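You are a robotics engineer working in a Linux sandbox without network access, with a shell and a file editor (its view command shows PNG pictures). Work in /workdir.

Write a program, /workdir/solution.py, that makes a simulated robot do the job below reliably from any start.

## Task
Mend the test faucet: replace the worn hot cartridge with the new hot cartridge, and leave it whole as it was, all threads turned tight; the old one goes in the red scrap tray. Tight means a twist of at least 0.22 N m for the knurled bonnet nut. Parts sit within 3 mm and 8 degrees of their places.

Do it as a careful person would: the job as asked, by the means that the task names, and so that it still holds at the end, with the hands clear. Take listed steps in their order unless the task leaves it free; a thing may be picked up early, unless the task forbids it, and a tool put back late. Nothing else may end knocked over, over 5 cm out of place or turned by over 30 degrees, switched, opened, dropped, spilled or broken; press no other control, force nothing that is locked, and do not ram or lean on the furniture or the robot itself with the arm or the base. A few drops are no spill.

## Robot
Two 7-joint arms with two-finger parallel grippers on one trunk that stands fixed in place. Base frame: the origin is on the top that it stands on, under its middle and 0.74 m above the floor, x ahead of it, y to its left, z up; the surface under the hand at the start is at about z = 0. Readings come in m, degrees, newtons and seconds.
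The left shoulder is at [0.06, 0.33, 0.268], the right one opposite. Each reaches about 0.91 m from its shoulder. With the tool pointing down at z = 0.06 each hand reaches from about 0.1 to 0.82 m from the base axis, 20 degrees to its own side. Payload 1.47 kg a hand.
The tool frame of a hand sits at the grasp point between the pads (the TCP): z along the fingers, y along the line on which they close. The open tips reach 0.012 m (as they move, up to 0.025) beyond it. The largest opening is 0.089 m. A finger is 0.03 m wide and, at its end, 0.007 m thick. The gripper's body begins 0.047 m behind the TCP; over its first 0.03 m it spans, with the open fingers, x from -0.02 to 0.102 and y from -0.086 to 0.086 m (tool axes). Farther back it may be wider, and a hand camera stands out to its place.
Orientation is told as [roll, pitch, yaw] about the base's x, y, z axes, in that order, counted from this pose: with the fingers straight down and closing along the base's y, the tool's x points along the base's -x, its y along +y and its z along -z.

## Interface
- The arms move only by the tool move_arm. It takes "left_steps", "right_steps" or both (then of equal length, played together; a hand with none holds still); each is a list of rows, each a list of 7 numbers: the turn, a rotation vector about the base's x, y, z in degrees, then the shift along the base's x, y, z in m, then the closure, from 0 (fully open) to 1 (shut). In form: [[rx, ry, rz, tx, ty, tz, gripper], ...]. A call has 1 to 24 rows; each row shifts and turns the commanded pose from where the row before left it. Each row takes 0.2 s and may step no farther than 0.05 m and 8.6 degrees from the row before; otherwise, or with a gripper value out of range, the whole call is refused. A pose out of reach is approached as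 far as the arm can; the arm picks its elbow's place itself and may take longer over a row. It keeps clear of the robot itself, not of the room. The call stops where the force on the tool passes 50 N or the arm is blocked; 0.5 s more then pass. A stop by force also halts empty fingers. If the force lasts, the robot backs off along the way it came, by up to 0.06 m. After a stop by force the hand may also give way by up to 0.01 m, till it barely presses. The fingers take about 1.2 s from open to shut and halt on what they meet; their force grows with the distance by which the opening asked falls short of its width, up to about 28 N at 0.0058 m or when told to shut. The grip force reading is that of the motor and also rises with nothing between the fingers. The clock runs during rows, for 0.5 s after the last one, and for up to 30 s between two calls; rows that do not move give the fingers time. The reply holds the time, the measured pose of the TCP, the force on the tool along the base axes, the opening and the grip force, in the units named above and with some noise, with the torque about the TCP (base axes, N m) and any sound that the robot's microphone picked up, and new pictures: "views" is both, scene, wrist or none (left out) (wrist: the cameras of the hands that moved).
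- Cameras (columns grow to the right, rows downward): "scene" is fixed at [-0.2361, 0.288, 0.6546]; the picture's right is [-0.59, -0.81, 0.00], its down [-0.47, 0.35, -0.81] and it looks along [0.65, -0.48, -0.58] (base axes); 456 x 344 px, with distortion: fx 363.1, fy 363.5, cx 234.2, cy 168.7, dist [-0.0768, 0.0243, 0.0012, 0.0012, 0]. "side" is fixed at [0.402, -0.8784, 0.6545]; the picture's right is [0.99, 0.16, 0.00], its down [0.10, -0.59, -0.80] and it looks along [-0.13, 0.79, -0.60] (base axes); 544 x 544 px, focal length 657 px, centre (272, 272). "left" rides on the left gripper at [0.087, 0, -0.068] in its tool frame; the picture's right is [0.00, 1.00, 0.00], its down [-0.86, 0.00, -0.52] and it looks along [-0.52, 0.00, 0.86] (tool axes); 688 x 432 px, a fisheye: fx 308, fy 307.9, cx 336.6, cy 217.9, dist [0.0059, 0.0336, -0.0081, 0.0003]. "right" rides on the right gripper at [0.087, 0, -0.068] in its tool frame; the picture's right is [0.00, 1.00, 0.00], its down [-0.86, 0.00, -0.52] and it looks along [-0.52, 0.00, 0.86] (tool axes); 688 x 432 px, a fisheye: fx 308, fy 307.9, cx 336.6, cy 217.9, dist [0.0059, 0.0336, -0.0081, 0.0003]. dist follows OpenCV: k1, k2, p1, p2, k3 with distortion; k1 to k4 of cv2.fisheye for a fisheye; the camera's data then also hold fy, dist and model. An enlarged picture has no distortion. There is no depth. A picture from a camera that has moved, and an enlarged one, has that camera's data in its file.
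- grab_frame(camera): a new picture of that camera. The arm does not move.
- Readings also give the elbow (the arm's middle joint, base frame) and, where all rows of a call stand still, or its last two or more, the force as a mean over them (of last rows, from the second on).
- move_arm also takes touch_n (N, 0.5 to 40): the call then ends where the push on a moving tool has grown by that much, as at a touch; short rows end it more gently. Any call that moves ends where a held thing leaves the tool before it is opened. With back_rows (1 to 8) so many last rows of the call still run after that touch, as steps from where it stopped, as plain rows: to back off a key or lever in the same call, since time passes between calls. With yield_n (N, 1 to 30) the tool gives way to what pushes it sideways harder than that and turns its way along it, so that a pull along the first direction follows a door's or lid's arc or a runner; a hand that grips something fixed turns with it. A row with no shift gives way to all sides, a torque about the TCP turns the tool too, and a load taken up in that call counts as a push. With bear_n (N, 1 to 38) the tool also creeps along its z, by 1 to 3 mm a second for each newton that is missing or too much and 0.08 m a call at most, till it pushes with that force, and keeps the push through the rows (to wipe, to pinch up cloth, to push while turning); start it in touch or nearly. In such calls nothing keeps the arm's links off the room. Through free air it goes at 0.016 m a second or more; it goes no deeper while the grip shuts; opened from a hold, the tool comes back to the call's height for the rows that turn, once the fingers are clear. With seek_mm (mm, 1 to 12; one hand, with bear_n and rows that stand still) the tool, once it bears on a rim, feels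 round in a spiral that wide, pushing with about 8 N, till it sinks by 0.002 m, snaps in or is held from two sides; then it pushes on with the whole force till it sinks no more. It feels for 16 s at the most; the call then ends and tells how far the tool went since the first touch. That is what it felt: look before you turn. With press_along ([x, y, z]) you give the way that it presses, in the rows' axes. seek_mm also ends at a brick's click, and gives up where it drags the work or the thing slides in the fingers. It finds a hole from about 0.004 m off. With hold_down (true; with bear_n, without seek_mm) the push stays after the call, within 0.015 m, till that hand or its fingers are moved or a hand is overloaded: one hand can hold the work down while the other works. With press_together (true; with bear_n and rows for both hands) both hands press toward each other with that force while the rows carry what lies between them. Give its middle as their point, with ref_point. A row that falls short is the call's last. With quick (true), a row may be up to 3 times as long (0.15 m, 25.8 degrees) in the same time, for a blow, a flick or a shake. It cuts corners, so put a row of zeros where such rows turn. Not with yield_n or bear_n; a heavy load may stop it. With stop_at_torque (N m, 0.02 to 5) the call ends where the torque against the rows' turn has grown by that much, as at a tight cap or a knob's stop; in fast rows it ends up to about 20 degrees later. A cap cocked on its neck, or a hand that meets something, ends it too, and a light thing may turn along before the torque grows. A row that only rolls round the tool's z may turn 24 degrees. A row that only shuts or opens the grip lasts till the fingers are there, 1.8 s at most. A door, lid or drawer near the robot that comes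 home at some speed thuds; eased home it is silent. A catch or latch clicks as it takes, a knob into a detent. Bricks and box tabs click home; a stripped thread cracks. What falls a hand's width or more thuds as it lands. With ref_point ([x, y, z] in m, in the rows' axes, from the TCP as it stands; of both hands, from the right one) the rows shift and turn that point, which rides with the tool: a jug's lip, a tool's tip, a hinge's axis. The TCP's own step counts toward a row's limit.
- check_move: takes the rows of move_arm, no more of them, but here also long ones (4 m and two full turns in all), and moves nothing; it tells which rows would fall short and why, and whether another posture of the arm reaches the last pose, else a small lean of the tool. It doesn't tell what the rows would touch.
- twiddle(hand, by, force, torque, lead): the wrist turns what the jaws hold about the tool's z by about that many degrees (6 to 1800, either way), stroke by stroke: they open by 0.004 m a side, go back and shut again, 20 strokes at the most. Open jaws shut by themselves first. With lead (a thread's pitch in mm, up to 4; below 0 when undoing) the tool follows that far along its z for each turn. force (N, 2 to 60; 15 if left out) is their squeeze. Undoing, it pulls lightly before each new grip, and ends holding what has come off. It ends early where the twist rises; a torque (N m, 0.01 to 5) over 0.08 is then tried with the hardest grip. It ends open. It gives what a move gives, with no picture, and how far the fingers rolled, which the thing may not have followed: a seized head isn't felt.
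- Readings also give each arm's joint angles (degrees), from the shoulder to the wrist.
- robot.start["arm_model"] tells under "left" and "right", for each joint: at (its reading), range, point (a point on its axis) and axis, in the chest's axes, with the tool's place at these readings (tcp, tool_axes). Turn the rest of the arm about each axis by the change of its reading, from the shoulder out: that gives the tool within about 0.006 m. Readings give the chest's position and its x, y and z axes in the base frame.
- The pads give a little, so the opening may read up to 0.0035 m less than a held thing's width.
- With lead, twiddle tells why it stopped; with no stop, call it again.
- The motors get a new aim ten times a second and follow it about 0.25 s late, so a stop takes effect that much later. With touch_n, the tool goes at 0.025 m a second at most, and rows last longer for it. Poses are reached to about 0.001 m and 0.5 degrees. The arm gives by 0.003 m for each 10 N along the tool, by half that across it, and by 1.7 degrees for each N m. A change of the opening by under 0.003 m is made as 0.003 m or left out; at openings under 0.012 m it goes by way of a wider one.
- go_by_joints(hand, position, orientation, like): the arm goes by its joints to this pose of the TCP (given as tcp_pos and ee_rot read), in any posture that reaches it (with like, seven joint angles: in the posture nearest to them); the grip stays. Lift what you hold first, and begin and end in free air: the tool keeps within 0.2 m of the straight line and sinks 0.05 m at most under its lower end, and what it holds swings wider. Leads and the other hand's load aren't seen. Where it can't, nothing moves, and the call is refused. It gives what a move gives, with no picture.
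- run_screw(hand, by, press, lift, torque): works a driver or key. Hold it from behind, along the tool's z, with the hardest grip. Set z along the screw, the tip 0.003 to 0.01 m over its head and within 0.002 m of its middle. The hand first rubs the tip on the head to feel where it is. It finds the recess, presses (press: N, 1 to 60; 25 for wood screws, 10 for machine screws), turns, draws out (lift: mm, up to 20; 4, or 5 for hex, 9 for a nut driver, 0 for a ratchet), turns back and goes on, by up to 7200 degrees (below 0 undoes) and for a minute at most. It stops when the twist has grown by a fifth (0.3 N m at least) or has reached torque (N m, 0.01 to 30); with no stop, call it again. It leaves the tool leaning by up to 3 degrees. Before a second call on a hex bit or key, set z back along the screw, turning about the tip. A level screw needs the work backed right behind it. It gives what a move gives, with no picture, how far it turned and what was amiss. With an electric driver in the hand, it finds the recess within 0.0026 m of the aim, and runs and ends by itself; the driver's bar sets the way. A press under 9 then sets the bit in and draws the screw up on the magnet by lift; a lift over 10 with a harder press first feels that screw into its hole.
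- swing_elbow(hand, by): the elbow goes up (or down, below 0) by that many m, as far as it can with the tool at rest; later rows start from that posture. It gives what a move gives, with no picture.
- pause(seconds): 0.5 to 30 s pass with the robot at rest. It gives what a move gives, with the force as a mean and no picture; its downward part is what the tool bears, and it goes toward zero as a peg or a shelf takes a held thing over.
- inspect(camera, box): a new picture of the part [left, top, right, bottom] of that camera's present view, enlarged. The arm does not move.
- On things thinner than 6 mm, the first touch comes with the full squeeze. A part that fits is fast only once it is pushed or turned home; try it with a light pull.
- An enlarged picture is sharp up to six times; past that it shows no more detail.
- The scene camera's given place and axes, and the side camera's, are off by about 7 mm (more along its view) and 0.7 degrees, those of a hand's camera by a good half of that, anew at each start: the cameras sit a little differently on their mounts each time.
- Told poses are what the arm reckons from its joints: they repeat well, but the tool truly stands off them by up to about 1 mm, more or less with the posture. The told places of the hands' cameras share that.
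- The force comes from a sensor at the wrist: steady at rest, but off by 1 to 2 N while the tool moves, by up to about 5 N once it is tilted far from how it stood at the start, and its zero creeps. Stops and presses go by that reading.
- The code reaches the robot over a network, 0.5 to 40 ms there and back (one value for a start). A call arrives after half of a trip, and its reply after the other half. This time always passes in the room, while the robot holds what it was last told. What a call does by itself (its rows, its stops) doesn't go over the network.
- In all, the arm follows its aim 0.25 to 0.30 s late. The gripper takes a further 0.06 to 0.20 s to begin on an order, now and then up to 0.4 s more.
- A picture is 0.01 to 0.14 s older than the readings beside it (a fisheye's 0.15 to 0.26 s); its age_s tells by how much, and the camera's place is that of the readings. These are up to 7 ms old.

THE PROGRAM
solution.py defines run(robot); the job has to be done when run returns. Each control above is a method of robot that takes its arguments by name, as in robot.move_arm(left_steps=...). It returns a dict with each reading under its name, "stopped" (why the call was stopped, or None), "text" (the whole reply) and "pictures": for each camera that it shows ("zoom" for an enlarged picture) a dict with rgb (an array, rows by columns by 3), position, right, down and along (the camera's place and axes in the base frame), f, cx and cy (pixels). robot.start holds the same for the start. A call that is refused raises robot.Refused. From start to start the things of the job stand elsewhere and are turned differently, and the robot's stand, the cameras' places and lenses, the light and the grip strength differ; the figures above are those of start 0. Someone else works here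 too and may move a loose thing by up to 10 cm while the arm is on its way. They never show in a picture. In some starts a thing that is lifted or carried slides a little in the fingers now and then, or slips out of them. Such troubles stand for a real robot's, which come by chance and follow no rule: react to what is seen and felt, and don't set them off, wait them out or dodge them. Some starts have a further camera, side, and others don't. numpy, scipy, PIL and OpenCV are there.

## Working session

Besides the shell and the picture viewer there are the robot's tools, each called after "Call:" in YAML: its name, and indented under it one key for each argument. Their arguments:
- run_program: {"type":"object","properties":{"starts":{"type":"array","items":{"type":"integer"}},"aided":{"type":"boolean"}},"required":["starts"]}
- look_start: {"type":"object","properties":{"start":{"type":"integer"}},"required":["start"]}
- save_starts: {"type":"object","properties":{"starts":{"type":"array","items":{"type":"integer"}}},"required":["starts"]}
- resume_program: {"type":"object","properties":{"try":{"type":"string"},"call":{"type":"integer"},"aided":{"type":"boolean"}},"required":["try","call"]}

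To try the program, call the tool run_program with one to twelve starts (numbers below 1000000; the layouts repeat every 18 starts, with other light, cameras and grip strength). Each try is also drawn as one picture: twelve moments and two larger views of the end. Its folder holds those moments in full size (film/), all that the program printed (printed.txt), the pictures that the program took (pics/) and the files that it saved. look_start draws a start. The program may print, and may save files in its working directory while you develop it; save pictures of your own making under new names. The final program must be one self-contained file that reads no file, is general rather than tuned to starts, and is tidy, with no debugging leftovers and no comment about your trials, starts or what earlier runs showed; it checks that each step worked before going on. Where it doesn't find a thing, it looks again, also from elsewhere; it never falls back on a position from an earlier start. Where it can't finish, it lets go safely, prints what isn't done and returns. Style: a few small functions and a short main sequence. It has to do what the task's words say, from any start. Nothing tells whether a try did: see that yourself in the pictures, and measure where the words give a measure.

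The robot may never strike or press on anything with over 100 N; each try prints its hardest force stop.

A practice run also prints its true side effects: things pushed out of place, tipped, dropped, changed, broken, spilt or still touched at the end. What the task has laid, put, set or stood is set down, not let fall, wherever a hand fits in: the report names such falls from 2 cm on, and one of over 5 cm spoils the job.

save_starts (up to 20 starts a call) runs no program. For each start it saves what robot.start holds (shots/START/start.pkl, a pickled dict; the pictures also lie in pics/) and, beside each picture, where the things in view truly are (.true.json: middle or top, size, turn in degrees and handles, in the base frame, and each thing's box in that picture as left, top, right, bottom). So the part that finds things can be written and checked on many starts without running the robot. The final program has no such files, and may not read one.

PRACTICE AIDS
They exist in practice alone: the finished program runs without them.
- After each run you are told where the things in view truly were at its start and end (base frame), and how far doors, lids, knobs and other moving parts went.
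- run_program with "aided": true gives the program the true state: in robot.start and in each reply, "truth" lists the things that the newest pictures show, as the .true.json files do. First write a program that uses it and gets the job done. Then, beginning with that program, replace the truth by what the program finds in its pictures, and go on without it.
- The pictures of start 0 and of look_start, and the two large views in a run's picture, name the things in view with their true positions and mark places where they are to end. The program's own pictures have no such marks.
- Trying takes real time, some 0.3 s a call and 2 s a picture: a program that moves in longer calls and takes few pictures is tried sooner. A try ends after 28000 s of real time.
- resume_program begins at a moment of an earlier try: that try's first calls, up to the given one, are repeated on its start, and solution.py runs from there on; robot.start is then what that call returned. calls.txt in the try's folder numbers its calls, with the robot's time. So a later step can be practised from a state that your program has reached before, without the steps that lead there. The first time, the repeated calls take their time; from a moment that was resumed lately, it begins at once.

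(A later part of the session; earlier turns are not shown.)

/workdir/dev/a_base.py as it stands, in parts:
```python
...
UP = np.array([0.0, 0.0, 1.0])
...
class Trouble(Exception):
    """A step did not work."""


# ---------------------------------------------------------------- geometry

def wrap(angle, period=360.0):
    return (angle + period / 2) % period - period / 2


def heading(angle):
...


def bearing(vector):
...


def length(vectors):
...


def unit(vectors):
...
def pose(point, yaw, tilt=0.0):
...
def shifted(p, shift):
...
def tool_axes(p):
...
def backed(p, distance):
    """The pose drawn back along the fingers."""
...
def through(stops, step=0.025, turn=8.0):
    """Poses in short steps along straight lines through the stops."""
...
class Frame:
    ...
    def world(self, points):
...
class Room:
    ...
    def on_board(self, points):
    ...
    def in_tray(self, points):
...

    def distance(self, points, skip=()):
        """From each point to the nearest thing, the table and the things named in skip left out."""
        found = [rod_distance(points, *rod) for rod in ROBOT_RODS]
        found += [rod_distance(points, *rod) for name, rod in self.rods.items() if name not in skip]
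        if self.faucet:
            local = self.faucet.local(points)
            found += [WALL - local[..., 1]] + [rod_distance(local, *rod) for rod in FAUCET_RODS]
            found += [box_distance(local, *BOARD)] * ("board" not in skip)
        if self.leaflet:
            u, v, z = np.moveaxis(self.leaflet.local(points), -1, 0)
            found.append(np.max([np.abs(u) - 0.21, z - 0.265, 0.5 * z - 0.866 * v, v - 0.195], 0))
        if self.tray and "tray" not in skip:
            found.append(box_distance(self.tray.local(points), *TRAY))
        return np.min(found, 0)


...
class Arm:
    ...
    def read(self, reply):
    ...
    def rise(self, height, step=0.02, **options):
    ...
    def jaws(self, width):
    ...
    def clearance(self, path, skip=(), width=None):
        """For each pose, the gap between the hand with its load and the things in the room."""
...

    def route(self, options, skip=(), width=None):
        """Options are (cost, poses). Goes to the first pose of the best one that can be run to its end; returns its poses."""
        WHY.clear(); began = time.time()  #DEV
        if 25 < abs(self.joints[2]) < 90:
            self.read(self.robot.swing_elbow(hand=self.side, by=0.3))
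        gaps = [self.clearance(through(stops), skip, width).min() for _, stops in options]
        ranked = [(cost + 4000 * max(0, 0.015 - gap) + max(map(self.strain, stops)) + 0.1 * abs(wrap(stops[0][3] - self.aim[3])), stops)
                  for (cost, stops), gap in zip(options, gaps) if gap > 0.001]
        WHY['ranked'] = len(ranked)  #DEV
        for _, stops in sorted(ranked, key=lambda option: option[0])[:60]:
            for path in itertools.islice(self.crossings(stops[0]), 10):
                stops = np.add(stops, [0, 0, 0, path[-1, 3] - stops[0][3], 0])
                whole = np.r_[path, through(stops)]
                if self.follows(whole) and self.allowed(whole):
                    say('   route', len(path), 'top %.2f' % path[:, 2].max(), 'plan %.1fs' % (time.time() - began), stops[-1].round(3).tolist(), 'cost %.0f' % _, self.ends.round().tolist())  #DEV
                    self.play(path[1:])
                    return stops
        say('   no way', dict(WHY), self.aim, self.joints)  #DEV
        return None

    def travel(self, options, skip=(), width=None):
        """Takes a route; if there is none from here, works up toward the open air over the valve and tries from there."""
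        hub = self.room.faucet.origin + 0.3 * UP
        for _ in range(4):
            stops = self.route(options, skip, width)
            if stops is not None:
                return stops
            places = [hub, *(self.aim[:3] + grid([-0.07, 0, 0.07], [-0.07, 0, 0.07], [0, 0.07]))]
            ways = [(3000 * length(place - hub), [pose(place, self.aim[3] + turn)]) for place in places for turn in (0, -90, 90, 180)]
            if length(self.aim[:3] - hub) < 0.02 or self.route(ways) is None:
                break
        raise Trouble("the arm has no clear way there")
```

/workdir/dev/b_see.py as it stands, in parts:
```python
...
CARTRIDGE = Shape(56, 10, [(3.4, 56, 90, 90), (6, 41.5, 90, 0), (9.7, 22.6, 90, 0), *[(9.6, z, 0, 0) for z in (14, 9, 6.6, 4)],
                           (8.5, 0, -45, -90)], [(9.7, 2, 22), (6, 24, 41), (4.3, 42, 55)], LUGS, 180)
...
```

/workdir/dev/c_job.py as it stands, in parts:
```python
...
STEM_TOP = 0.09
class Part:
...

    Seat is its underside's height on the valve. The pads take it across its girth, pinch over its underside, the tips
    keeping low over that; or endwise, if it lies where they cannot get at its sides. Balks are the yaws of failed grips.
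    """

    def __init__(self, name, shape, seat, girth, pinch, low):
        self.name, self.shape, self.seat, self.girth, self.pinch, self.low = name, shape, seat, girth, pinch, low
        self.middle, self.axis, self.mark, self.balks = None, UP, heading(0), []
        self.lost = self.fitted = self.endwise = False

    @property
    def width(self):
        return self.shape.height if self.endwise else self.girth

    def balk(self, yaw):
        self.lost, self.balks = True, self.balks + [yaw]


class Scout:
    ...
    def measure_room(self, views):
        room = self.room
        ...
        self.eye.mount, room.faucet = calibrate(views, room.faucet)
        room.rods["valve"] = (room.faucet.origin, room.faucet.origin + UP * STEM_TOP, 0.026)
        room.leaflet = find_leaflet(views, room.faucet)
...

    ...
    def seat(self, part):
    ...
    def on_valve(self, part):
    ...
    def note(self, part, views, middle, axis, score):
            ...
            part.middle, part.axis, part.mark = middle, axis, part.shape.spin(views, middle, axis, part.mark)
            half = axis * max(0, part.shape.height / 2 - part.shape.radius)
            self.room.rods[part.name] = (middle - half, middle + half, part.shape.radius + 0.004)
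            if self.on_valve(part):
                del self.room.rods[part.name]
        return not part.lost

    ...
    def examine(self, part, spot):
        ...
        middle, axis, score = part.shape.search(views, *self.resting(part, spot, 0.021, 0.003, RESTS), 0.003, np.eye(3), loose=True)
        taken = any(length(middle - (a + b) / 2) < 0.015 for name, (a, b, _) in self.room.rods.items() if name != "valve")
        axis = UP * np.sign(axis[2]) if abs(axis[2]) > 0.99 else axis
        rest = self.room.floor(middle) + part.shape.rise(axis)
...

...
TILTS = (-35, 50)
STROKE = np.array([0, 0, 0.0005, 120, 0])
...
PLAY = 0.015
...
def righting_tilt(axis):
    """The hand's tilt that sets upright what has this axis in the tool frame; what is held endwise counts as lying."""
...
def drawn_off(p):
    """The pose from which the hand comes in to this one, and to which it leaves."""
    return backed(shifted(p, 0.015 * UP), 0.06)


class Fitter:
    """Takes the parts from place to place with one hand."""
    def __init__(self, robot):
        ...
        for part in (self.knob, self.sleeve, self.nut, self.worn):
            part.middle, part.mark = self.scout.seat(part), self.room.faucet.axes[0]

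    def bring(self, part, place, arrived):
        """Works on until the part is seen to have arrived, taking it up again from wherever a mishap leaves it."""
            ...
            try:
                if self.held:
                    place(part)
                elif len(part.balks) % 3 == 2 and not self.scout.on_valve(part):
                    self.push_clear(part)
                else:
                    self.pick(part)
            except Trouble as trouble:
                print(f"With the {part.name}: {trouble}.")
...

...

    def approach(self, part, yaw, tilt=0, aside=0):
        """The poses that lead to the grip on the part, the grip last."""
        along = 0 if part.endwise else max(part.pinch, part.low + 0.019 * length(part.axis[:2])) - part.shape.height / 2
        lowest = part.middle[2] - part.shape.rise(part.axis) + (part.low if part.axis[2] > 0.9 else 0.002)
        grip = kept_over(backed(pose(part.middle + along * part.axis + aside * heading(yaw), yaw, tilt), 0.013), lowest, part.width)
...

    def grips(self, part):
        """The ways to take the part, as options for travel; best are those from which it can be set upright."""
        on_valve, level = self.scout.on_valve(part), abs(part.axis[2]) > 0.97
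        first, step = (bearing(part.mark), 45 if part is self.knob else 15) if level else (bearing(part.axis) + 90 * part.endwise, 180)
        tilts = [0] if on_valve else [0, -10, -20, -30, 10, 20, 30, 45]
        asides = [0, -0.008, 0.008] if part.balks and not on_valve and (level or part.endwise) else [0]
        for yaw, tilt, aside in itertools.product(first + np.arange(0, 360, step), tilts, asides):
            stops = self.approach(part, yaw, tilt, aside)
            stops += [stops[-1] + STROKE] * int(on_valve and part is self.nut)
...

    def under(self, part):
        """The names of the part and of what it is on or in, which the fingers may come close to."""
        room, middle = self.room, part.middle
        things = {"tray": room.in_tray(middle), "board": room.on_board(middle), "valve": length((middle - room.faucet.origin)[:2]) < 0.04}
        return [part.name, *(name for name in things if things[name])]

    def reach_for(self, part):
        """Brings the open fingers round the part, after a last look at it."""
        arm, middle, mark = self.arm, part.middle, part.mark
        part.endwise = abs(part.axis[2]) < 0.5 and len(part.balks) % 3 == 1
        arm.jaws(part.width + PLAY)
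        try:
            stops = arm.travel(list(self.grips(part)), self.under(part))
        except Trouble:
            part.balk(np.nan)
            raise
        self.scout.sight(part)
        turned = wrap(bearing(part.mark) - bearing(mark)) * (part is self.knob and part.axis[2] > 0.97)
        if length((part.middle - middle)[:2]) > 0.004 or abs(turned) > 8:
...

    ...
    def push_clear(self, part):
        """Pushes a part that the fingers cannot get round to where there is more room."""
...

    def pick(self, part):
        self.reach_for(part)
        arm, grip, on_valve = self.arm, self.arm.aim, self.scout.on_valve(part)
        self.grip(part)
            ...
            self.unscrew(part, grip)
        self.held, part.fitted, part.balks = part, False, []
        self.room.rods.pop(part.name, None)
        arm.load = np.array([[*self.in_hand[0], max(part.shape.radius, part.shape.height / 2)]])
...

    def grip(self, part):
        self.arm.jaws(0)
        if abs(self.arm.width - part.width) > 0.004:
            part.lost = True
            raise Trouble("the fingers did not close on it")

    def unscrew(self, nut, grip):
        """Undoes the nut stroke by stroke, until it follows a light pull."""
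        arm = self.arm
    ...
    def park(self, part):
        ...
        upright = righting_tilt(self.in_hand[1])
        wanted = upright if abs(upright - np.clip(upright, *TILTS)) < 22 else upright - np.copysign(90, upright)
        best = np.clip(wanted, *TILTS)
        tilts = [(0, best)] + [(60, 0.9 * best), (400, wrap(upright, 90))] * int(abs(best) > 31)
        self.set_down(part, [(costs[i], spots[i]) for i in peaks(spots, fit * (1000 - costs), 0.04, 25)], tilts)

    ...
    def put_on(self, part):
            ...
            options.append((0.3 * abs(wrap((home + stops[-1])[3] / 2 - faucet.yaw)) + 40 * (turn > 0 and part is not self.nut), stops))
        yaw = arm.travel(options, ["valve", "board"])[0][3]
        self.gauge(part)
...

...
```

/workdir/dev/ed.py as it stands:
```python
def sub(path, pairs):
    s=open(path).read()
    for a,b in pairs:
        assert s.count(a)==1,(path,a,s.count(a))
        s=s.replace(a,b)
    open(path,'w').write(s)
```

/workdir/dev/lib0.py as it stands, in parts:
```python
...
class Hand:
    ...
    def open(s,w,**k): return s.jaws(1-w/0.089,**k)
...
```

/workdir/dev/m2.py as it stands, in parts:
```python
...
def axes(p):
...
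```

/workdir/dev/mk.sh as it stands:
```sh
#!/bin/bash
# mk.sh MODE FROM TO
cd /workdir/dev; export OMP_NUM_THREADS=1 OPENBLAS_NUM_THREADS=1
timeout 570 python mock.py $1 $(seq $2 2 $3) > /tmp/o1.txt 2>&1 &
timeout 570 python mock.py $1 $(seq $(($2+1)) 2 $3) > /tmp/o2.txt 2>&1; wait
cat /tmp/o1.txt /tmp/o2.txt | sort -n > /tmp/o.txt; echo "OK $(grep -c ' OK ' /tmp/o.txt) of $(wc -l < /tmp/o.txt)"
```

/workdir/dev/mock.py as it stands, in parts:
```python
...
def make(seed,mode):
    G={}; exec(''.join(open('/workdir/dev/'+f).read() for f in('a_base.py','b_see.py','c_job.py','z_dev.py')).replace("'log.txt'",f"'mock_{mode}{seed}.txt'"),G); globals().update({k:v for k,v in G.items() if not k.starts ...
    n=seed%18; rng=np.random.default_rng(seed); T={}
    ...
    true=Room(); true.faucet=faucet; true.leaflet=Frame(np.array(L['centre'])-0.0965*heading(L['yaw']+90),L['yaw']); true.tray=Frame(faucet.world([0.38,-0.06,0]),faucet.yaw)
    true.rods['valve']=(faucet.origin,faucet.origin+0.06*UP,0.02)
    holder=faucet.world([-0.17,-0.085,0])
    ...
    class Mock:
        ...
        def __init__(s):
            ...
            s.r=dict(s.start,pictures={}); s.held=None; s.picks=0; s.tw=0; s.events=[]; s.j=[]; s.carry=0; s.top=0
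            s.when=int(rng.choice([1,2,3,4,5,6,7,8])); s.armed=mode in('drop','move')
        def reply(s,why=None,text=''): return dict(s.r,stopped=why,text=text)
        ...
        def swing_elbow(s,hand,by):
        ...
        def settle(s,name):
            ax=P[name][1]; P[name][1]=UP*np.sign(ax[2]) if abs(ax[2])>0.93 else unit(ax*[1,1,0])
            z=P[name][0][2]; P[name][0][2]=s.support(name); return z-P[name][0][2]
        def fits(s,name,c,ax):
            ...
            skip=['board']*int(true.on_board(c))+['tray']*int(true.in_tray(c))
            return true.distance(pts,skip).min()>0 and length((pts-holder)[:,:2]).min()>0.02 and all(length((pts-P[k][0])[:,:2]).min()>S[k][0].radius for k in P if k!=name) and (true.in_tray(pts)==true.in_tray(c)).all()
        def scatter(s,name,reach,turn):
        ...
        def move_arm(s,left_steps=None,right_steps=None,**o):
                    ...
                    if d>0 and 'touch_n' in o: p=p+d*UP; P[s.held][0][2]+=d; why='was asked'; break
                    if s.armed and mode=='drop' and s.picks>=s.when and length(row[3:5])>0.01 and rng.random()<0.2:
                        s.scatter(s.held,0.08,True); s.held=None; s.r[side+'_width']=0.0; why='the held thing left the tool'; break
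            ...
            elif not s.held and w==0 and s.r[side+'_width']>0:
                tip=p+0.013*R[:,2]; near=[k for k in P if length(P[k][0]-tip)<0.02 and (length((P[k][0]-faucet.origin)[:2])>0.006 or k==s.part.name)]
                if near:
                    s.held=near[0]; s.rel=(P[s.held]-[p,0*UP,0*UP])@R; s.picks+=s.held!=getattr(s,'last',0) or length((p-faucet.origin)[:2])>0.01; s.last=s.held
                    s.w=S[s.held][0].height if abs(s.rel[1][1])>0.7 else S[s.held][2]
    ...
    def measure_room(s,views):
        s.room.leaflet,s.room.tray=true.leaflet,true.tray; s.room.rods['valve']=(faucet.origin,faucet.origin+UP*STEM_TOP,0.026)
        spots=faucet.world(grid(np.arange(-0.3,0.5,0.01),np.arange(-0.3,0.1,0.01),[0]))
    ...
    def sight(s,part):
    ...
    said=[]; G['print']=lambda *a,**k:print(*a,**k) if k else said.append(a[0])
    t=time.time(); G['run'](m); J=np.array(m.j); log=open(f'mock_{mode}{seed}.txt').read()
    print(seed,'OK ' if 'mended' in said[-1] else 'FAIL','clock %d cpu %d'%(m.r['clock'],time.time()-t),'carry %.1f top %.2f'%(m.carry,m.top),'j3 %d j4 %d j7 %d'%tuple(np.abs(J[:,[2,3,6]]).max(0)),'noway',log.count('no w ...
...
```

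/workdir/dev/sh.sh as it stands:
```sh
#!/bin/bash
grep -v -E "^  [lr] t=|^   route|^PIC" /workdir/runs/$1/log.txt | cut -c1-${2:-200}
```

View /workdir/runs/019_start4/film.png

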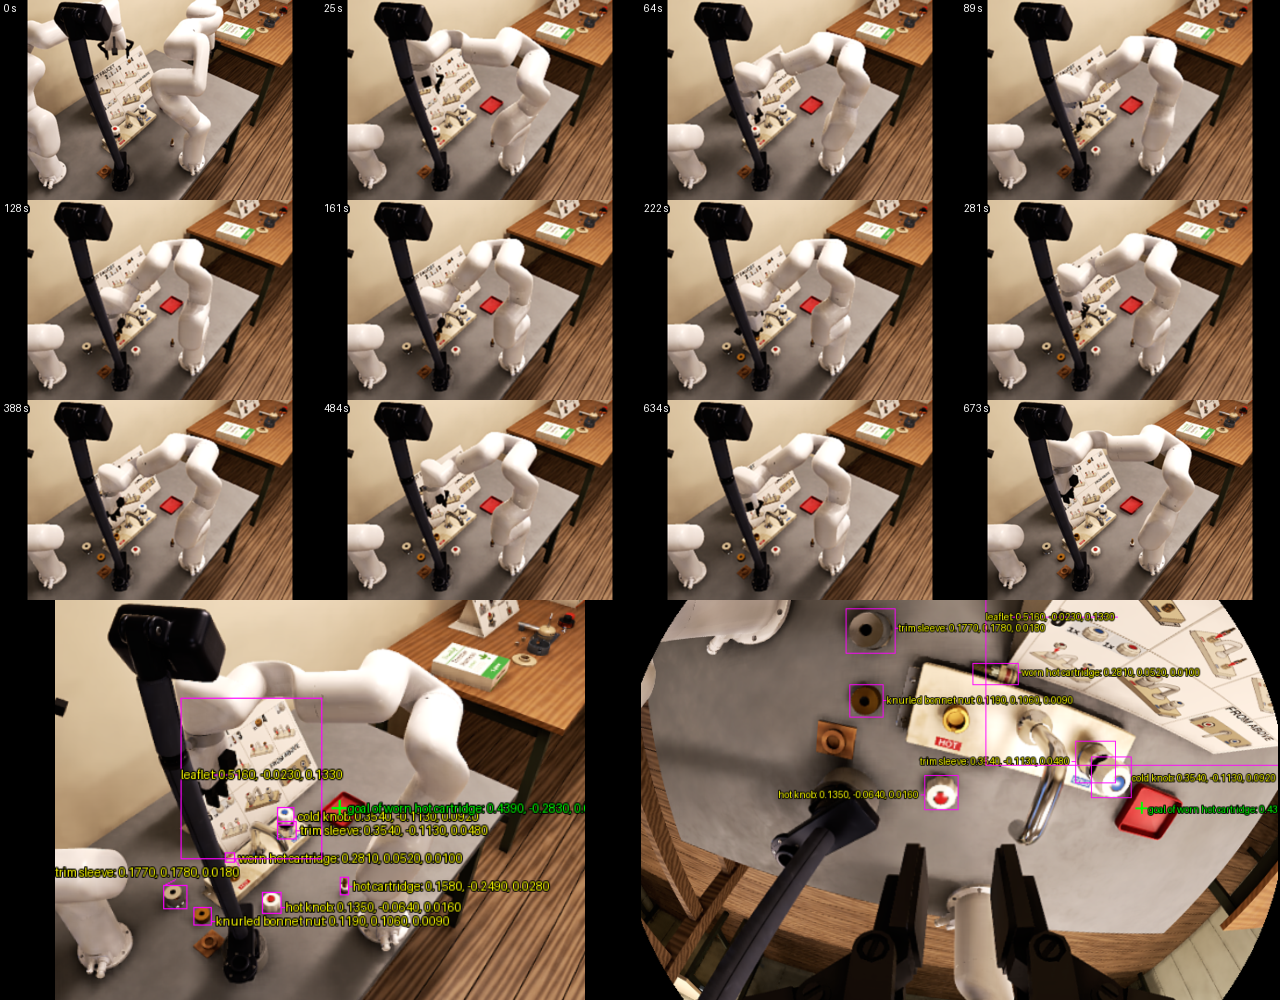

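```bash
cd /workdir; grep -n -v -E "^PIC" runs/019_start4/log.txt | sed -n '/STEP scrap/,$p' | grep -E "FIT|TROUBLE|route|TOUCH|left the|no way" | awk 'NR<8 || NR>60' | cut -c1-190 | grep -v "no way {'ranked': 0}" | grep -v "cost [0-9][0-9]\? " | head -50
```

```text
183:FIT worn cartridge score 0.42 [ 1.   0.9 63.2] axis [0. 0. 1.] mark was -45 err [-0.1 -1.3  1.2] yaw -45.0 tilt 0
192:  r t=228.7 [0.2711, -0.0527, 0.2396, -48.501, 0.3] F [0.1, 0.5, 0.2] T [-0.08, 0.02, 0.0] w 0.0 j [32, -26, 18, 138, 9, 66, -86] ['heard: thud', 'stopped in row 8 (right hand): the held
193:TROUBLE worn cartridge stopped in row 8 (right hand): the held thing left the tool; the commanded pose is now the measured one
355:TROUBLE worn cartridge the arm has no clear way there
366:FIT worn cartridge score 0.44 [36.9 27.  40.2] axis [-0.96  0.26  0.01] mark was -105 err [-0.2 -0.4  0.2] yaw -105.0 tilt 90
372:TROUBLE worn cartridge the arm has no clear way there
383:FIT worn cartridge score 0.47 [37.1 26.8 40.1] axis [-0.96  0.27 -0.  ] mark was -105 err [-0.2 -0.6  0.1] yaw -105.0 tilt 90
385:   route 21 top 0.16 plan 0.9s [0.266, 0.037, 0.065, -210.0, 0.0] cost 321 [38.0, 8.0, 23.0, 139.0, -6.0, 34.0, 95.0]
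399:FIT worn cartridge score 0.44 [21.9 70.7 10.3] axis [-0.54  0.84 -0.01] mark was -106 err [ 0.2 -0.9  0.3] yaw -148.0 tilt 90
405:TROUBLE worn cartridge the arm has no clear way there
416:FIT worn cartridge score 0.38 [21.9 70.8 10.3] axis [-0.53  0.85 -0.01] mark was -148 err [ 0.1 -0.8  0.3] yaw -148.0 tilt 90
422:TROUBLE worn cartridge the arm has no clear way there
433:FIT worn cartridge score 0.36 [21.7 70.7 10.5] axis [-0.54  0.84 -0.02] mark was -148 err [ 0.  -0.8  0.5] yaw -148.0 tilt 90
435:   route 7 top 0.13 plan 1.0s [0.274, 0.073, 0.038, -75.0, -30.0] cost 713 [50.0, 34.0, 22.0, 105.0, -30.0, 72.0, -16.0]
449:FIT worn cartridge score 0.20 [68.4 69.5  8.4] axis [ 0.66 -0.58 -0.47] mark was -148 err [ 28.1 -23.7  -1.6] yaw -134.0 tilt 90
479:FIT worn cartridge score 0.41 [32.4 65.8 11.1] axis [-0.72  0.69 -0.04] mark was -148 err [ 0.1 -0.8  1.1] yaw -134.0 tilt 90
485:TROUBLE worn cartridge the arm has no clear way there
496:FIT worn cartridge score 0.45 [32.  66.1 10.1] axis [-0.72  0.69 -0.  ] mark was -137 err [-0.1 -0.3  0.1] yaw -134.0 tilt 90
502:TROUBLE worn cartridge the arm has no clear way there
513:FIT worn cartridge score 0.48 [31.8 65.7 10. ] axis [-0.72  0.69 -0.  ] mark was -134 err [-0.4 -0.4  0. ] yaw -134.0 tilt 90
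519:TROUBLE worn cartridge the arm has no clear way there
531:FIT worn cartridge score 0.47 [32.4 66.  10.4] axis [-0.73  0.69 -0.01] mark was -134 err [ 0.2 -0.6  0.4] yaw -134.0 tilt 90
537:TROUBLE worn cartridge the arm has no clear way there
548:FIT worn cartridge score 0.45 [32.2 65.6 10.2] axis [-0.72  0.69 -0.01] mark was -134 err [-0.2 -0.8  0.2] yaw -134.0 tilt 90
554:TROUBLE worn cartridge the arm has no clear way there
565:FIT worn cartridge score 0.46 [32.1 65.7 10.2] axis [-0.72  0.69 -0.01] mark was -135 err [-0.2 -0.7  0.2] yaw -134.0 tilt 90
571:TROUBLE worn cartridge the arm has no clear way there
583:FIT worn cartridge score 0.47 [32.3 65.8 10.3] axis [-0.72  0.69 -0.01] mark was -134 err [ 0.  -0.7  0.3] yaw -134.0 tilt 90
589:TROUBLE worn cartridge the arm has no clear way there
600:FIT worn cartridge score 0.46 [32.2 65.6 10.2] axis [-0.72  0.69 -0.01] mark was -134 err [-0.2 -0.7  0.2] yaw -134.0 tilt 90
606:TROUBLE worn cartridge the arm has no clear way there
617:FIT worn cartridge score 0.47 [32.3 65.8 10.1] axis [-0.72  0.69 -0.  ] mark was -134 err [ 0.  -0.7  0.1] yaw -134.0 tilt 90
623:TROUBLE worn cartridge the arm has no clear way there
635:FIT worn cartridge score 0.47 [32.2 65.9 10.2] axis [-0.72  0.69 -0.01] mark was -134 err [-0.  -0.6  0.2] yaw -134.0 tilt 90
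641:TROUBLE worn cartridge the arm has no clear way there
```

```bash
cd /workdir; for r in runs/017* runs/018* runs/019*; do grep -H -B1 -A0 "left the tool" $r/log.txt | grep -v TROUBLE | grep "left the" | cut -c1-90; grep "TROUBLE.*left the" $r/log.txt | cut -c1-40; done; for r in 019_start5 019_start7; do echo == $r; dev/sh.sh $r 170 | grep -v -E "^TWIST|^GAP|^GAUGE" | sed -n '/TROUBLE/,$p' | head -14; done
```

```text
runs/018_start12/log.txt:  r t=97.9 [0.4866, -0.218, 0.1527, -58.9, 0.1] F [0.0, -0.4, 0.0
TROUBLE trim sleeve stopped in row 17 (r
runs/018_start4/log.txt:  r t=191.1 [0.3165, -0.3321, 0.1787, 89.9003, -0.1] F [0.4, 0.2, 
TROUBLE bonnet nut stopped in row 14 (ri
runs/018_start5/log.txt:  r t=510.6 [0.2561, 0.1072, 0.1021, -119.6976, -30.8003] F [0.6, 
TROUBLE new cartridge stopped in row 16 
runs/018_start8/log.txt:  r t=216.6 [0.5243, -0.2688, 0.1226, -59.9997, 0.2] F [0.0, 0.4, 
TROUBLE bonnet nut stopped in row 23 (ri
runs/019_start4/log.txt:  r t=228.7 [0.2711, -0.0527, 0.2396, -48.501, 0.3] F [0.1, 0.5, 0
TROUBLE worn cartridge stopped in row 8 
runs/019_start5/log.txt:  r t=103.9 [0.1502, -0.0706, 0.1127, -89.7007, 0.2] F [0.2, 0.1, 
TROUBLE trim sleeve stopped in row 9 (ri
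== 019_start5
TROUBLE trim sleeve stopped in row 9 (right hand): the held thing left the tool; the commanded pose is now the measured one
FIT trim sleeve score 0.51 [ -56.2 -118.    17.5] axis [0. 0. 1.] mark was -90 err [ 0.1 -0.1 -0.5] yaw -89.0 tilt 0
STEP take off the bonnet nut
FIT bonnet nut score 0.55 [ 0.6 -0.7 50.3] axis [0. 0. 1.] mark was -90 err [-0.4 -0.7 -0.7] yaw -90.0 tilt 0
FIT bonnet nut score 0.72 [-181.1   90.7    8.5] axis [0. 0. 1.] mark was 30 err [ 0.6  0.2 -0.5] yaw -90.0 tilt 0
STEP scrap the worn cartridge
FIT worn cartridge score 0.40 [ 1.1  0.3 61.1] axis [0. 0. 1.] mark was -90 err [ 0.6 -1.2 -0.9] yaw -90.0 tilt 0
FIT worn cartridge score 0.53 [381.3 -59.   32. ] axis [0. 0. 1.] mark was -178 err [-0.1 -0.4  0. ] yaw 180.0 tilt 0
STEP fit the new cartridge
FIT new cartridge score 0.58 [  53.5 -239.8   28. ] axis [0. 0. 1.] mark was 60 err [-0.5  0.1  0. ] yaw 68.0 tilt 0
FIT new cartridge score 0.60 [-231.7  -39.8   28. ] axis [0. 0. 1.] mark was 54 err [ 0.1 -0.4  0. ] yaw 54.0 tilt 0
FIT new cartridge score 0.65 [-231.7  -39.2   28. ] axis [0. 0. 1.] mark was 54 err [ 0.6 -0.5  0. ] yaw 54.0 tilt 0
FIT new cartridge score 0.37 [ -0.6   1.  148.6] axis [0. 0. 1.] mark was 54 err [0.2 0.5 0.6] yaw 89.0 tilt 0
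FIT new cartridge score 0.38 [ 0.2  1.  61.9] axis [0. 0. 1.] mark was 90 err [ 0.3 -0.3 -0.1] yaw 89.0 tilt 0
== 019_start7
TROUBLE bonnet nut the fingers did not close on it
FIT bonnet nut score 0.05 [-165.9   70.4   20.3] axis [ 0.94 -0.33  0.1 ] mark was 30 err [ 47.6 -25.1  11.3] yaw -85.0 tilt 0
changed [([-0.182, 0.024, 0.0], 1.55), ([0.086, -0.172, 0.0], 0.69), ([-0.086, -0.086, 0.0], 0.58), ([-0.038, 0.022, 0.03], 0.55), ([-0.146, 0.042, 0.0], 0.5), ([0.412, -
shaped [([-0.192, 0.022, 0.0], 0.46), ([-0.158, -0.08, 0.0], 0.22), ([0.44, -0.038, 0.0], 0.16), ([0.272, -0.026, 0.0], 0.14)]
FIT bonnet nut score 0.17 [-137.6   22.3   21.3] axis [ 0.91 -0.19 -0.36] mark was 30 err [ -0.6 -53.4  12.3] yaw -85.0 tilt 0
FIT bonnet nut score 0.66 [-191.1   21.     8.5] axis [0. 0. 1.] mark was 30 err [-1.8  0.1 -0.5] yaw -85.0 tilt 0
FIT bonnet nut score 0.67 [-191.6   21.5    8.5] axis [0. 0. 1.] mark was 30 err [-1.4  0.6 -0.5] yaw -85.0 tilt 0
FIT bonnet nut score 0.49 [  0.2  -0.  128. ] axis [0. 0. 1.] mark was 30 err [-0.9  0.8  0. ] yaw -5.0 tilt 0
FIT bonnet nut score 0.47 [-0.2 -0.1 51. ] axis [0. 0. 1.] mark was 105 err [-1.   0.2 -0. ] yaw -19.0 tilt 0
STEP fit the trim sleeve
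FIT trim sleeve score 0.54 [ -61.5 -120.5   17.5] axis [0. 0. 1.] mark was -90 err [-0.4  0.5 -0.5] yaw -90.0 tilt 0
FIT trim sleeve score 0.43 [ -0.2  -0.9 138. ] axis [0. 0. 1.] mark was -90 err [-0.8  1.2  1. ] yaw -90.0 tilt 0
FIT trim sleeve score 0.52 [-0.1  0.2 47.9] axis [0. 0. 1.] mark was -90 err [-0.7  1.1 -0.1] yaw -90.0 tilt 0
STEP fit the knob
```

```bash
cd /workdir/dev; python - <<'E'
from ed import sub
sub('mock.py',[("s.when=int(rng.choice([1,2,3,4,5,6,7,8])); s.armed=mode in('drop','move')","s.when=int(rng.choice([1,2,3,4,5,6,7,8]+[4,4,4]*(mode=='hem'))); s.armed=mode in('drop','move','hem')"),
("""                ax=P[name][1]
                if turn:""","""                if mode=='hem': c=faucet.world([rng.uniform(-.08,.3 if name[0]=='w' else .12),rng.uniform(-.12,.12),0])
                ax=P[name][1]
                if turn:"""),
("if s.armed and mode=='drop' and","if s.armed and mode in('drop','hem') and"),
("""    t=time.time(); G['run'](m);""","""    BRING=Fitter.bring
    def bring(s,*a):
        if mode!='hem' or m.armed: BRING(s,*a)
    Fitter.bring=bring
    t=time.time(); G['run'](m);"""),
("""            return true.distance(pts,skip).min()>0 and""","""            if mode=='hem' and true.on_board(c) and not true.on_board(c+(pts-c)*0.5).all(): return False
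            return true.distance(pts,skip).min()>0 and"""),
("true.rods['valve']=(faucet.origin,faucet.origin+0.06*UP,0.02)","true.rods['valve']=(faucet.origin,faucet.origin+0.045*UP,0.017)")])
E
cat > hem.sh <<'E'
#!/bin/bash
# hem.sh MODE FROM TO : background mock, results in /tmp/o.txt
cd /workdir/dev; export OMP_NUM_THREADS=1 OPENBLAS_NUM_THREADS=1
python mock.py $1 $(seq $2 2 $3) > /tmp/o1.txt 2>&1 &
python mock.py $1 $(seq $(($2+1)) 2 $3) > /tmp/o2.txt 2>&1; wait
cat /tmp/o1.txt /tmp/o2.txt | sort -n > /tmp/o.txt; echo "OK $(grep -c ' OK ' /tmp/o.txt) of $(wc -l < /tmp/o.txt)"
E
chmod +x hem.sh; ./mk.sh hem 0 107; grep FAIL /tmp/o.txt | cut -d'|' -f1,2 | sed 's/clock.*noway//' | cut -c1-170
```

```text
OK 79 of 102
4 FAIL  30 | hem trim sleeve at [ 0.21 -0.08] local [ 0.08 -0.08] axis [-1.  -0.3  0. ] 
7 FAIL  44 | hem worn cartridge at [ 0.16 -0.28] local [ 0.15 -0.11] axis [-1.  -0.1  0. ] 
8 FAIL  44 | hem trim sleeve at [ 0.1  -0.04] local [-0.03 -0.08] axis [-0. -0. -1.] 
21 FAIL  44 | hem worn cartridge at [ 0.27 -0.16] local [ 0.08 -0.09] axis [-0.4 -0.9  0. ] 
24 FAIL  44 | hem bonnet nut at [ 0.28 -0.07] local [ 0.06 -0.02] axis [-0. -0. -1.] 
42 FAIL  38 | hem knob at [ 0.24 -0.12] local [ 0.08 -0.09] axis [-0.7  0.7  0. ] push push 
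43 FAIL  38 | hem new cartridge at [ 0.2  -0.17] local [ 0.04 -0.07] axis [-0.1  1.   0. ] push 
46 FAIL  40 | hem new cartridge at [ 0.25 -0.15] local [ 0.11 -0.1 ] axis [ 0.2 -1.   0. ] 
54 FAIL  40 | hem worn cartridge at [ 0.36 -0.24] local [ 0.19 -0.09] axis [0.5 0.9 0. ] push push 
59 FAIL  44 | hem worn cartridge at [ 0.18 -0.32] local [ 0.19 -0.09] axis [-1. -0.  0.] 
61 FAIL  30 | hem new cartridge at [ 0.29 -0.17] local [0.04 0.02] axis [-0.6 -0.8  0. ] push 
64 FAIL  36 | hem new cartridge at [ 0.24 -0.16] local [ 0.1  -0.11] axis [0.9 0.3 0. ] push push push 
67 FAIL  42 | hem worn cartridge at [ 0.38 -0.16] local [ 0.15 -0.02] axis [-0.4  0.9  0. ] push 
70 FAIL  35 | hem knob at [0.35 0.22] local [ 0.06 -0.08] axis [1.  0.1 0. ] push push 
75 FAIL  30 | hem knob at [ 0.33 -0.12] local [ 0.09 -0.02] axis [ 0.5 -0.9  0. ] 
76 FAIL  44 | hem bonnet nut at [ 0.25 -0.1 ] local [ 0.11 -0.07] axis [0.4 0.9 0. ] 
78 FAIL  44 | hem new cartridge at [ 0.3  -0.09] local [ 0.1  -0.02] axis [ 0.8 -0.6  0. ] 
89 FAIL  42 | hem worn cartridge at [0.29 0.19] local [ 0.13 -0.1 ] axis [ 0.8 -0.5  0. ] push push 
91 FAIL  44 | hem worn cartridge at [ 0.25 -0.1 ] local [ 0.07 -0.02] axis [-0.1  1.   0. ] 
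94 FAIL  45 | hem knob at [ 0.22 -0.1 ] local [ 0.09 -0.09] axis [-0. -0. -1.] 
96 FAIL  40 | hem worn cartridge at [ 0.34 -0.13] local [ 0.15 -0.02] axis [-0.9 -0.4  0. ] push push 
101 FAIL  30 | hem worn cartridge at [0.38 0.19] local [ 0.07 -0.03] axis [-0.6  0.8  0. ] push 
106 FAIL  46 | hem bonnet nut at [0.31 0.19] local [ 0.11 -0.09] axis [0.4 0.9 0. ] 
```

```bash
cd /workdir/dev; python - <<'E'
from ed import sub
sub('a_base.py',[('''    """A step did not work."""
''','''    """A step did not work."""


class NoWay(Trouble):
    """The arm has no clear way to where it should go."""
'''),
('''    def route(self, options, skip=(), width=None):
        """Options are (cost, poses). Goes to the first pose of the best one that can be run to its end; returns its poses."""
        WHY.clear(); began = time.time()  #DEV
        if 25 < abs(self.joints[2]) < 90:
            self.read(self.robot.swing_elbow(hand=self.side, by=0.3))
        gaps = [self.clearance(through(stops), skip, width).min() for _, stops in options]
        ranked = [(cost + 4000 * max(0, 0.015 - gap) + max(map(self.strain, stops)) + 0.1 * abs(wrap(stops[0][3] - self.aim[3])), stops)
                  for (cost, stops), gap in zip(options, gaps) if gap > 0.001]
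        WHY['ranked'] = len(ranked)  #DEV
        for _, stops in sorted(ranked, key=lambda option: option[0])[:60]:
''','''    def rank(self, options, skip=(), width=None):
        """Options are (cost, poses). The poses of those that keep the hand clear, the best first."""
        gaps = [self.clearance(through(stops), skip, width).min() for _, stops in options]
        ranked = [(cost + 4000 * max(0, 0.015 - gap) + max(map(self.strain, stops)) + 0.1 * abs(wrap(stops[0][3] - self.aim[3])), stops)
                  for (cost, stops), gap in zip(options, gaps) if gap > 0.001]
        return [stops for _, stops in sorted(ranked, key=lambda option: option[0])[:60]]

    def route(self, options, skip=(), width=None):
        """Goes to the first pose of the best option that can be run to its end; returns its poses, or None."""
        WHY.clear(); began = time.time()  #DEV
        if 25 < abs(self.joints[2]) < 90:
            self.read(self.robot.swing_elbow(hand=self.side, by=0.3))
        for stops in self.rank(options, skip, width):
            WHY['ranked'] += 1  #DEV
'''),
(""" stops[-1].round(3).tolist(), 'cost %.0f' % _, self""",""" stops[-1].round(3).tolist(), 'no. %d' % WHY['ranked'], self"""),
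('''            if length(self.aim[:3] - hub) < 0.02 or self.route(ways) is None:
                break
        raise Trouble("the arm has no clear way there")''','''            if length(self.aim[:3] - hub) < 0.02 or not self.rank(options, skip, width) or self.route(ways) is None:
                break
        raise NoWay("the arm has no clear way there")'''),
('''    def distance(self, points, skip=()):''','''    def stacked(self, point):
        """The names of the things that stand in one pile with the point."""
        return [name for name, (a, b, _) in self.rods.items() if length(((a + b) / 2 - point)[:2]) < 0.008]

    def distance(self, points, skip=()):''')])
sub('c_job.py',[('''    Seat is its underside's height on the valve. The pads take it across its girth, pinch over its underside, the tips
    keeping low over that; or endwise, if it lies where they cannot get at its sides. Balks are the yaws of failed grips.
    """
''','''    Seat is its underside's height on the valve. The pads take it across its girth, pinch over its underside, the tips
    keeping low over that; or in a rough grip of another width, to get it out of a corner. Balks are the yaws of failed grips.
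    """
'''),
('''        self.middle, self.axis, self.mark, self.balks = None, UP, heading(0), []
        self.lost = self.fitted = self.endwise = False

    @property
    def width(self):
        return self.shape.height if self.endwise else self.girth
''','''        self.middle, self.axis, self.mark, self.width, self.balks = None, UP, heading(0), girth, []
        self.lost = self.fitted = self.rough = False

    def rod(self):
        half = self.axis * max(0, self.shape.height / 2 - self.shape.radius)
        return self.middle - half, self.middle + half, self.shape.radius + 0.004
'''),
('''room.faucet.origin + UP * STEM_TOP, 0.026)''','''room.faucet.origin + 0.048 * UP, 0.018)'''),
('''            half = axis * max(0, part.shape.height / 2 - part.shape.radius)
            self.room.rods[part.name] = (middle - half, middle + half, part.shape.radius + 0.004)
            if self.on_valve(part):
                del self.room.rods[part.name]
''','''            self.room.rods[part.name] = part.rod()
'''),
('''        taken = any(length(middle - (a + b) / 2) < 0.015 for name, (a, b, _) in self.room.rods.items() if name != "valve")
''','''        pile = self.room.stacked(middle)
        taken = pile and "valve" not in pile
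'''),
('''            part.middle, part.mark = self.scout.seat(part), self.room.faucet.axes[0]
''','''            part.middle, part.mark = self.scout.seat(part), self.room.faucet.axes[0]
            self.room.rods[part.name] = part.rod()
'''),
('''                if self.held:
                    place(part)
                elif len(part.balks) % 3 == 2 and not self.scout.on_valve(part):
                    self.push_clear(part)
                else:
                    self.pick(part)
''','''                (self.take if not self.held else self.park if part.rough else place)(part)
'''),
('''    def approach(self, part, yaw, tilt=0, aside=0):
        """The poses that lead to the grip on the part, the grip last."""
        along = 0 if part.endwise else max(part.pinch, part.low + 0.019 * length(part.axis[:2])) - part.shape.height / 2
''','''    def approach(self, part, yaw, tilt=0, aside=0):
        """The poses that lead to the grip on the part, the grip last."""
        along = 0 if part.rough else max(part.pinch, part.low + 0.019 * length(part.axis[:2])) - part.shape.height / 2
'''),
('''        first, step = (bearing(part.mark), 45 if part is self.knob else 15) if level else (bearing(part.axis) + 90 * part.endwise, 180)
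        tilts = [0] if on_valve else [0, -10, -20, -30, 10, 20, 30, 45]
        asides = [0, -0.008, 0.008] if part.balks and not on_valve and (level or part.endwise) else [0]
        for yaw, tilt, aside in itertools.product(first + np.arange(0, 360, step), tilts, asides):
''','''        first, step = (bearing(part.mark), 45 if part is self.knob and not part.rough else 15) if level else (bearing(part.axis) + slant, 180)
        tilts = [0] if on_valve else [0, -10, -20, -30, 10, 20, 30, 45, *[-42, 60, 72] * part.rough]
        asides = np.array([0, -0.4, 0.4, -0.8, 0.8]) * part.shape.rise(part.axis, heading(first)) if part.rough else [0]
        for yaw, tilt, aside in itertools.product(first + np.arange(0, 360, step), tilts, asides):
'''),
("    def grips(self, part):","    def grips(self, part, slant):"),
('''        things = {"tray": room.in_tray(middle), "board": room.on_board(middle), "valve": length((middle - room.faucet.origin)[:2]) < 0.04}
        return [part.name, *(name for name in things if things[name])]

    def reach_for(self, part):
        """Brings the open fingers round the part, after a last look at it."""
        arm, middle, mark = self.arm, part.middle, part.mark
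        part.endwise = abs(part.axis[2]) < 0.5 and len(part.balks) % 3 == 1
        arm.jaws(part.width + PLAY)
        try:
            stops = arm.travel(list(self.grips(part)), self.under(part))
        except Trouble:
            part.balk(np.nan)
            raise
        self.scout.sight(part)
''','''        return [part.name, *room.stacked(middle), *["tray"] * int(room.in_tray(middle)), *["board"] * int(room.on_board(middle))]

    def take(self, part):
        """Picks the part up: by its proper grip, or else by a rough one at some slant; failing that, pushes it along."""
        slants = [None] if self.scout.on_valve(part) else [None, 0] if abs(part.axis[2]) > 0.97 else [None, 0, 90, 25, -25, 55, -55]
        for slant in slants[len(part.balks) % 4 * (len(slants) > 1):]:
            part.rough = slant is not None
            part.width = 2 * part.shape.rise(part.axis, heading(bearing(part.axis) + slant + 90)) if part.rough else part.girth
            self.arm.jaws(part.width + PLAY - 0.005 * part.rough)
            with contextlib.suppress(NoWay):
                return self.pick(part, self.arm.travel(list(self.grips(part, slant or 0)), self.under(part)))
        if not self.scout.on_valve(part):
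            self.push_clear(part)

    def reach_for(self, part, stops):
        """Brings the open fingers round the part, after a last look at it."""
        arm, middle, mark = self.arm, part.middle, part.mark
        self.scout.sight(part)
'''),
('''    def pick(self, part):
        self.reach_for(part)
''','''    def pick(self, part, stops):
        self.reach_for(part, stops)
'''),
('''        self.arm.jaws(0)
        if abs(self.arm.width - part.width) > 0.004:
            part.lost = True
''','''        self.arm.jaws(0)
        if part.rough and self.arm.width > 0.005:
            part.width = self.arm.width
        if abs(self.arm.width - part.width) > 0.004:
            part.balk(self.arm.aim[3] if part.rough else np.nan) if part.rough else None
            part.lost = True
'''),
('''wanted = upright if abs(upright - np.clip(upright, *TILTS)) < 22 else''','''wanted = upright if abs(upright - np.clip(upright, *TILTS)) < 22 and not (part.rough and abs(upright) > 20) else'''),
('''arm.travel(options, ["valve", "board"])''','''arm.travel(options, self.room.stacked(seat) + ["board"])'''),
('''    return backed(shifted(p, 0.015 * UP), 0.06)''','''    return backed(shifted(p, 0.015 * UP), 0.06 + 0.0005 * abs(p[4]))''')])
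sub('mock.py',[("s.room.rods['valve']=(faucet.origin,faucet.origin+UP*STEM_TOP,0.026)","s.room.rods['valve']=(faucet.origin,faucet.origin+UP*0.048,0.018)"),
("if length(P[k][0]-tip)<0.02 and","if length(P[k][0]-tip)<0.03 and"),
("""                    s.held=near[0]; s.rel=(P[s.held]-[p,0*UP,0*UP])@R;""","""                    s.held=near[0]; ay=P[s.held][1]@R[:,1]
                    if 0.05<abs(ay)<0.95:
                        new=R[:,1]*np.sign(ay) if abs(ay)>0.75 and S[s.held][0] is not CARTRIDGE else unit(P[s.held][1]-ay*R[:,1])
                        P[s.held][1]=new; P[s.held][2]=unit(np.cross(np.cross(new,P[s.held][2]),new))
                    if s.part.rough: s.events.append('rough%d/%d'%(np.degrees(np.arcsin(min(1,abs(ay)))),a.pose[4]))
                    s.rel=(P[s.held]-[p,0*UP,0*UP])@R;""")])
E
./mk.sh hem 0 107; grep FAIL /tmp/o.txt | cut -d'|' -f1,2 | sed 's/clock.*noway//' | cut -c1-170; tail -3 /tmp/o1.txt | cut -c1-200
```

```text
OK 97 of 102
7 FAIL  167 | hem worn cartridge at [ 0.16 -0.28] local [ 0.15 -0.11] axis [-1.  -0.1  0. ] 
43 FAIL  148 | hem new cartridge at [ 0.2  -0.17] local [ 0.04 -0.07] axis [-0.1  1.   0. ] push 
59 FAIL  167 | hem worn cartridge at [ 0.18 -0.32] local [ 0.19 -0.09] axis [-1. -0.  0.] 
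76 FAIL  167 | hem bonnet nut at [ 0.25 -0.1 ] local [ 0.11 -0.07] axis [0.4 0.9 0. ] 
96 FAIL  165 | hem worn cartridge at [ 0.34 -0.13] local [ 0.15 -0.02] axis [-0.9 -0.4  0. ] push 
102 OK  clock 311 cpu 5 carry 4.4 top 0.24 j3 39 j4 175 j7 140 noway 0 | hem new cartridge at [0.3  0.01] local [0.03 0.1 ] axis [ 1. -0.  0.] new @[ 0.57 -0.31]L new @[ 0.57 -0.31] | S 
104 OK  clock 361 cpu 5 carry 4.8 top 0.24 j3 42 j4 171 j7 162 noway 1 | hem knob at [ 0.32 -0.1 ] local [ 0.07 -0.02] axis [ 0.4 -0.9  0. ] rough0/-20 knob@[ 0.36 -0.36]L knob@[ 0.57 -0.22] | S 
106 OK  clock 350 cpu 8 carry 4.3 top 0.24 j3 74 j4 168 j7 147 noway 4 | hem bonnet nut at [0.31 0.19] local [ 0.11 -0.09] axis [0.4 0.9 0. ] rough24/-41 bonn@[0.42 0.38]L bonn@[0.65 0.33] | S 
```

```bash
cd /workdir/dev; python - <<'E'
import re
from ed import sub
s=open('c_job.py').read()
a=s.index("    def grips(self, part, slant):"); b=s.index("        turned = wrap(bearing(part.mark)")
s=s[:a]+'''    def grips(self, part, slant):
        """The ways to take the part, as options for travel; best are those from which it can be set upright."""
        on_valve, level = self.scout.on_valve(part), abs(part.axis[2]) > 0.97
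        first, step = (bearing(part.mark), 45 if part is self.knob else 15) if level else (bearing(part.axis) + slant, 180)
        tilts = [0] if on_valve else [0, -10, -20, -30, 10, 20, 30, 45, *[-42, 60] * part.rough]
        asides = [0, -0.006, 0.006, -0.012, 0.012] if part.rough else [0]
        for yaw, tilt, aside in itertools.product(first + np.arange(0, 360, step), tilts, asides):
            stops = self.approach(part, yaw, tilt, aside)
            stops += [stops[-1] + STROKE] * int(on_valve and part is self.nut)
            upright = 0 if part.rough else righting_tilt(part.axis @ tool_axes(stops[-1]))
            awry = abs(wrap((yaw + stops[-1][3]) / 2 - bearing(part.mark), 180 if part.shape is CARTRIDGE else 360))
            cost = 0.3 * awry + abs(tilt) + 2000 * abs(aside) + 200 * (abs(upright) > 5) + 5 * abs(upright - np.clip(upright, *TILTS))
            yield cost + 150 * sum(abs(wrap(yaw - balk, 180)) < 40 for balk in part.balks), stops

    def under(self, part):
        """The names of the part and of what it is on or in, which the fingers may come close to."""
        room, middle = self.room, part.middle
        return [part.name, *room.stacked(middle), *["tray"] * int(room.in_tray(middle)), *["board"] * int(room.on_board(middle))]

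    def take(self, part):
        """Picks the part up by its proper grip, or else by a rough one at some slant to its axis; failing that, pushes it."""
        if self.scout.on_valve(part):
            return self.pick(part)
        for slant in ([None, None, 0] if abs(part.axis[2]) > 0.97 else [None, 0, 90, 25, -25, 55, -55])[len(part.balks):]:
            with contextlib.suppress(NoWay):
                return self.pick(part, slant)
        self.push_clear(part)

    def reach_for(self, part, slant):
        """Brings the open fingers round the part, after a last look at it."""
        arm, middle, mark, part.rough = self.arm, part.middle, part.mark, slant is not None
        part.width = 2 * part.shape.rise(part.axis, heading(bearing(part.axis) + slant + 90)) if part.rough else part.girth
        arm.jaws(part.width + PLAY)
        stops = arm.travel(list(self.grips(part, slant or 0)), self.under(part))
        self.scout.sight(part)
'''+s[b:]
open('c_job.py','w').write(s)
sub('c_job.py',[('''    def pick(self, part, stops):
        self.reach_for(part, stops)
''','''    def pick(self, part, slant=None):
        self.reach_for(part, slant)
'''),
('''            part.balk(self.arm.aim[3] if part.rough else np.nan) if part.rough else None
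            part.lost = True
''','''            part.balk(self.arm.aim[3])
'''),
('''        part.balk(np.nan)
        arm.jaws(0)
''','''        part.lost, part.balks = True, []
        arm.jaws(0)
'''),
('''        self.held, part.fitted, part.balks = part, False, []
''','''        self.held, self.tilt, part.fitted, part.balks = part, grip[4], False, []
'''),
(''' < 22 and not (part.rough and abs(upright) > 20) else''',''' < 22 else'''),
('''        best = np.clip(wanted, *TILTS)
''','''        best = self.tilt if part.rough else np.clip(wanted, *TILTS)
''')])
E
./mk.sh hem 0 107; grep FAIL /tmp/o.txt | cut -d'|' -f1,2 | sed 's/clock.*noway//' | cut -c1-170; grep -o "rough[0-9]*/[-0-9]*\|push\|FALL" /tmp/o.txt | sort | uniq -c | sort -rn | head -40 | tr '\n' ' '
```

```text
OK 87 of 96
7 FAIL  198 | hem worn cartridge at [ 0.16 -0.28] local [ 0.15 -0.11] axis [-1.  -0.1  0. ] 
8 FAIL  88 | hem trim sleeve at [ 0.1  -0.04] local [-0.03 -0.08] axis [-0. -0. -1.] push 
21 FAIL  198 | hem worn cartridge at [ 0.27 -0.16] local [ 0.08 -0.09] axis [-0.4 -0.9  0. ] 
43 FAIL  180 | hem new cartridge at [ 0.2  -0.17] local [ 0.04 -0.07] axis [-0.1  1.   0. ] 
59 FAIL  198 | hem worn cartridge at [ 0.18 -0.32] local [ 0.19 -0.09] axis [-1. -0.  0.] 
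67 FAIL  196 | hem worn cartridge at [ 0.38 -0.16] local [ 0.15 -0.02] axis [-0.4  0.9  0. ] push 
76 FAIL  176 | hem bonnet nut at [ 0.25 -0.1 ] local [ 0.11 -0.07] axis [0.4 0.9 0. ] 
78 FAIL  196 | hem new cartridge at [ 0.3  -0.09] local [ 0.1  -0.02] axis [ 0.8 -0.6  0. ] push 
94 FAIL  111 | hem knob at [ 0.22 -0.1 ] local [ 0.09 -0.09] axis [-0. -0. -1.] 
     11 push       7 rough89/0       3 rough89/-41       3 rough89/-29       2 rough89/10       2 rough24/0       2 rough24/-29       2 rough0/10       2 rough0/-41       2 rough0/-29       1 rough89/45       1 rough89/-9       1 rough89/-42       1 rough89/-20       1 rough54/10       1 rough54/-41       1 rough54/-20       1 rough25/10       1 rough24/20       1 rough0/-9       1 rough0/-30       1 rough0/-20       1 rough0/-10 
```

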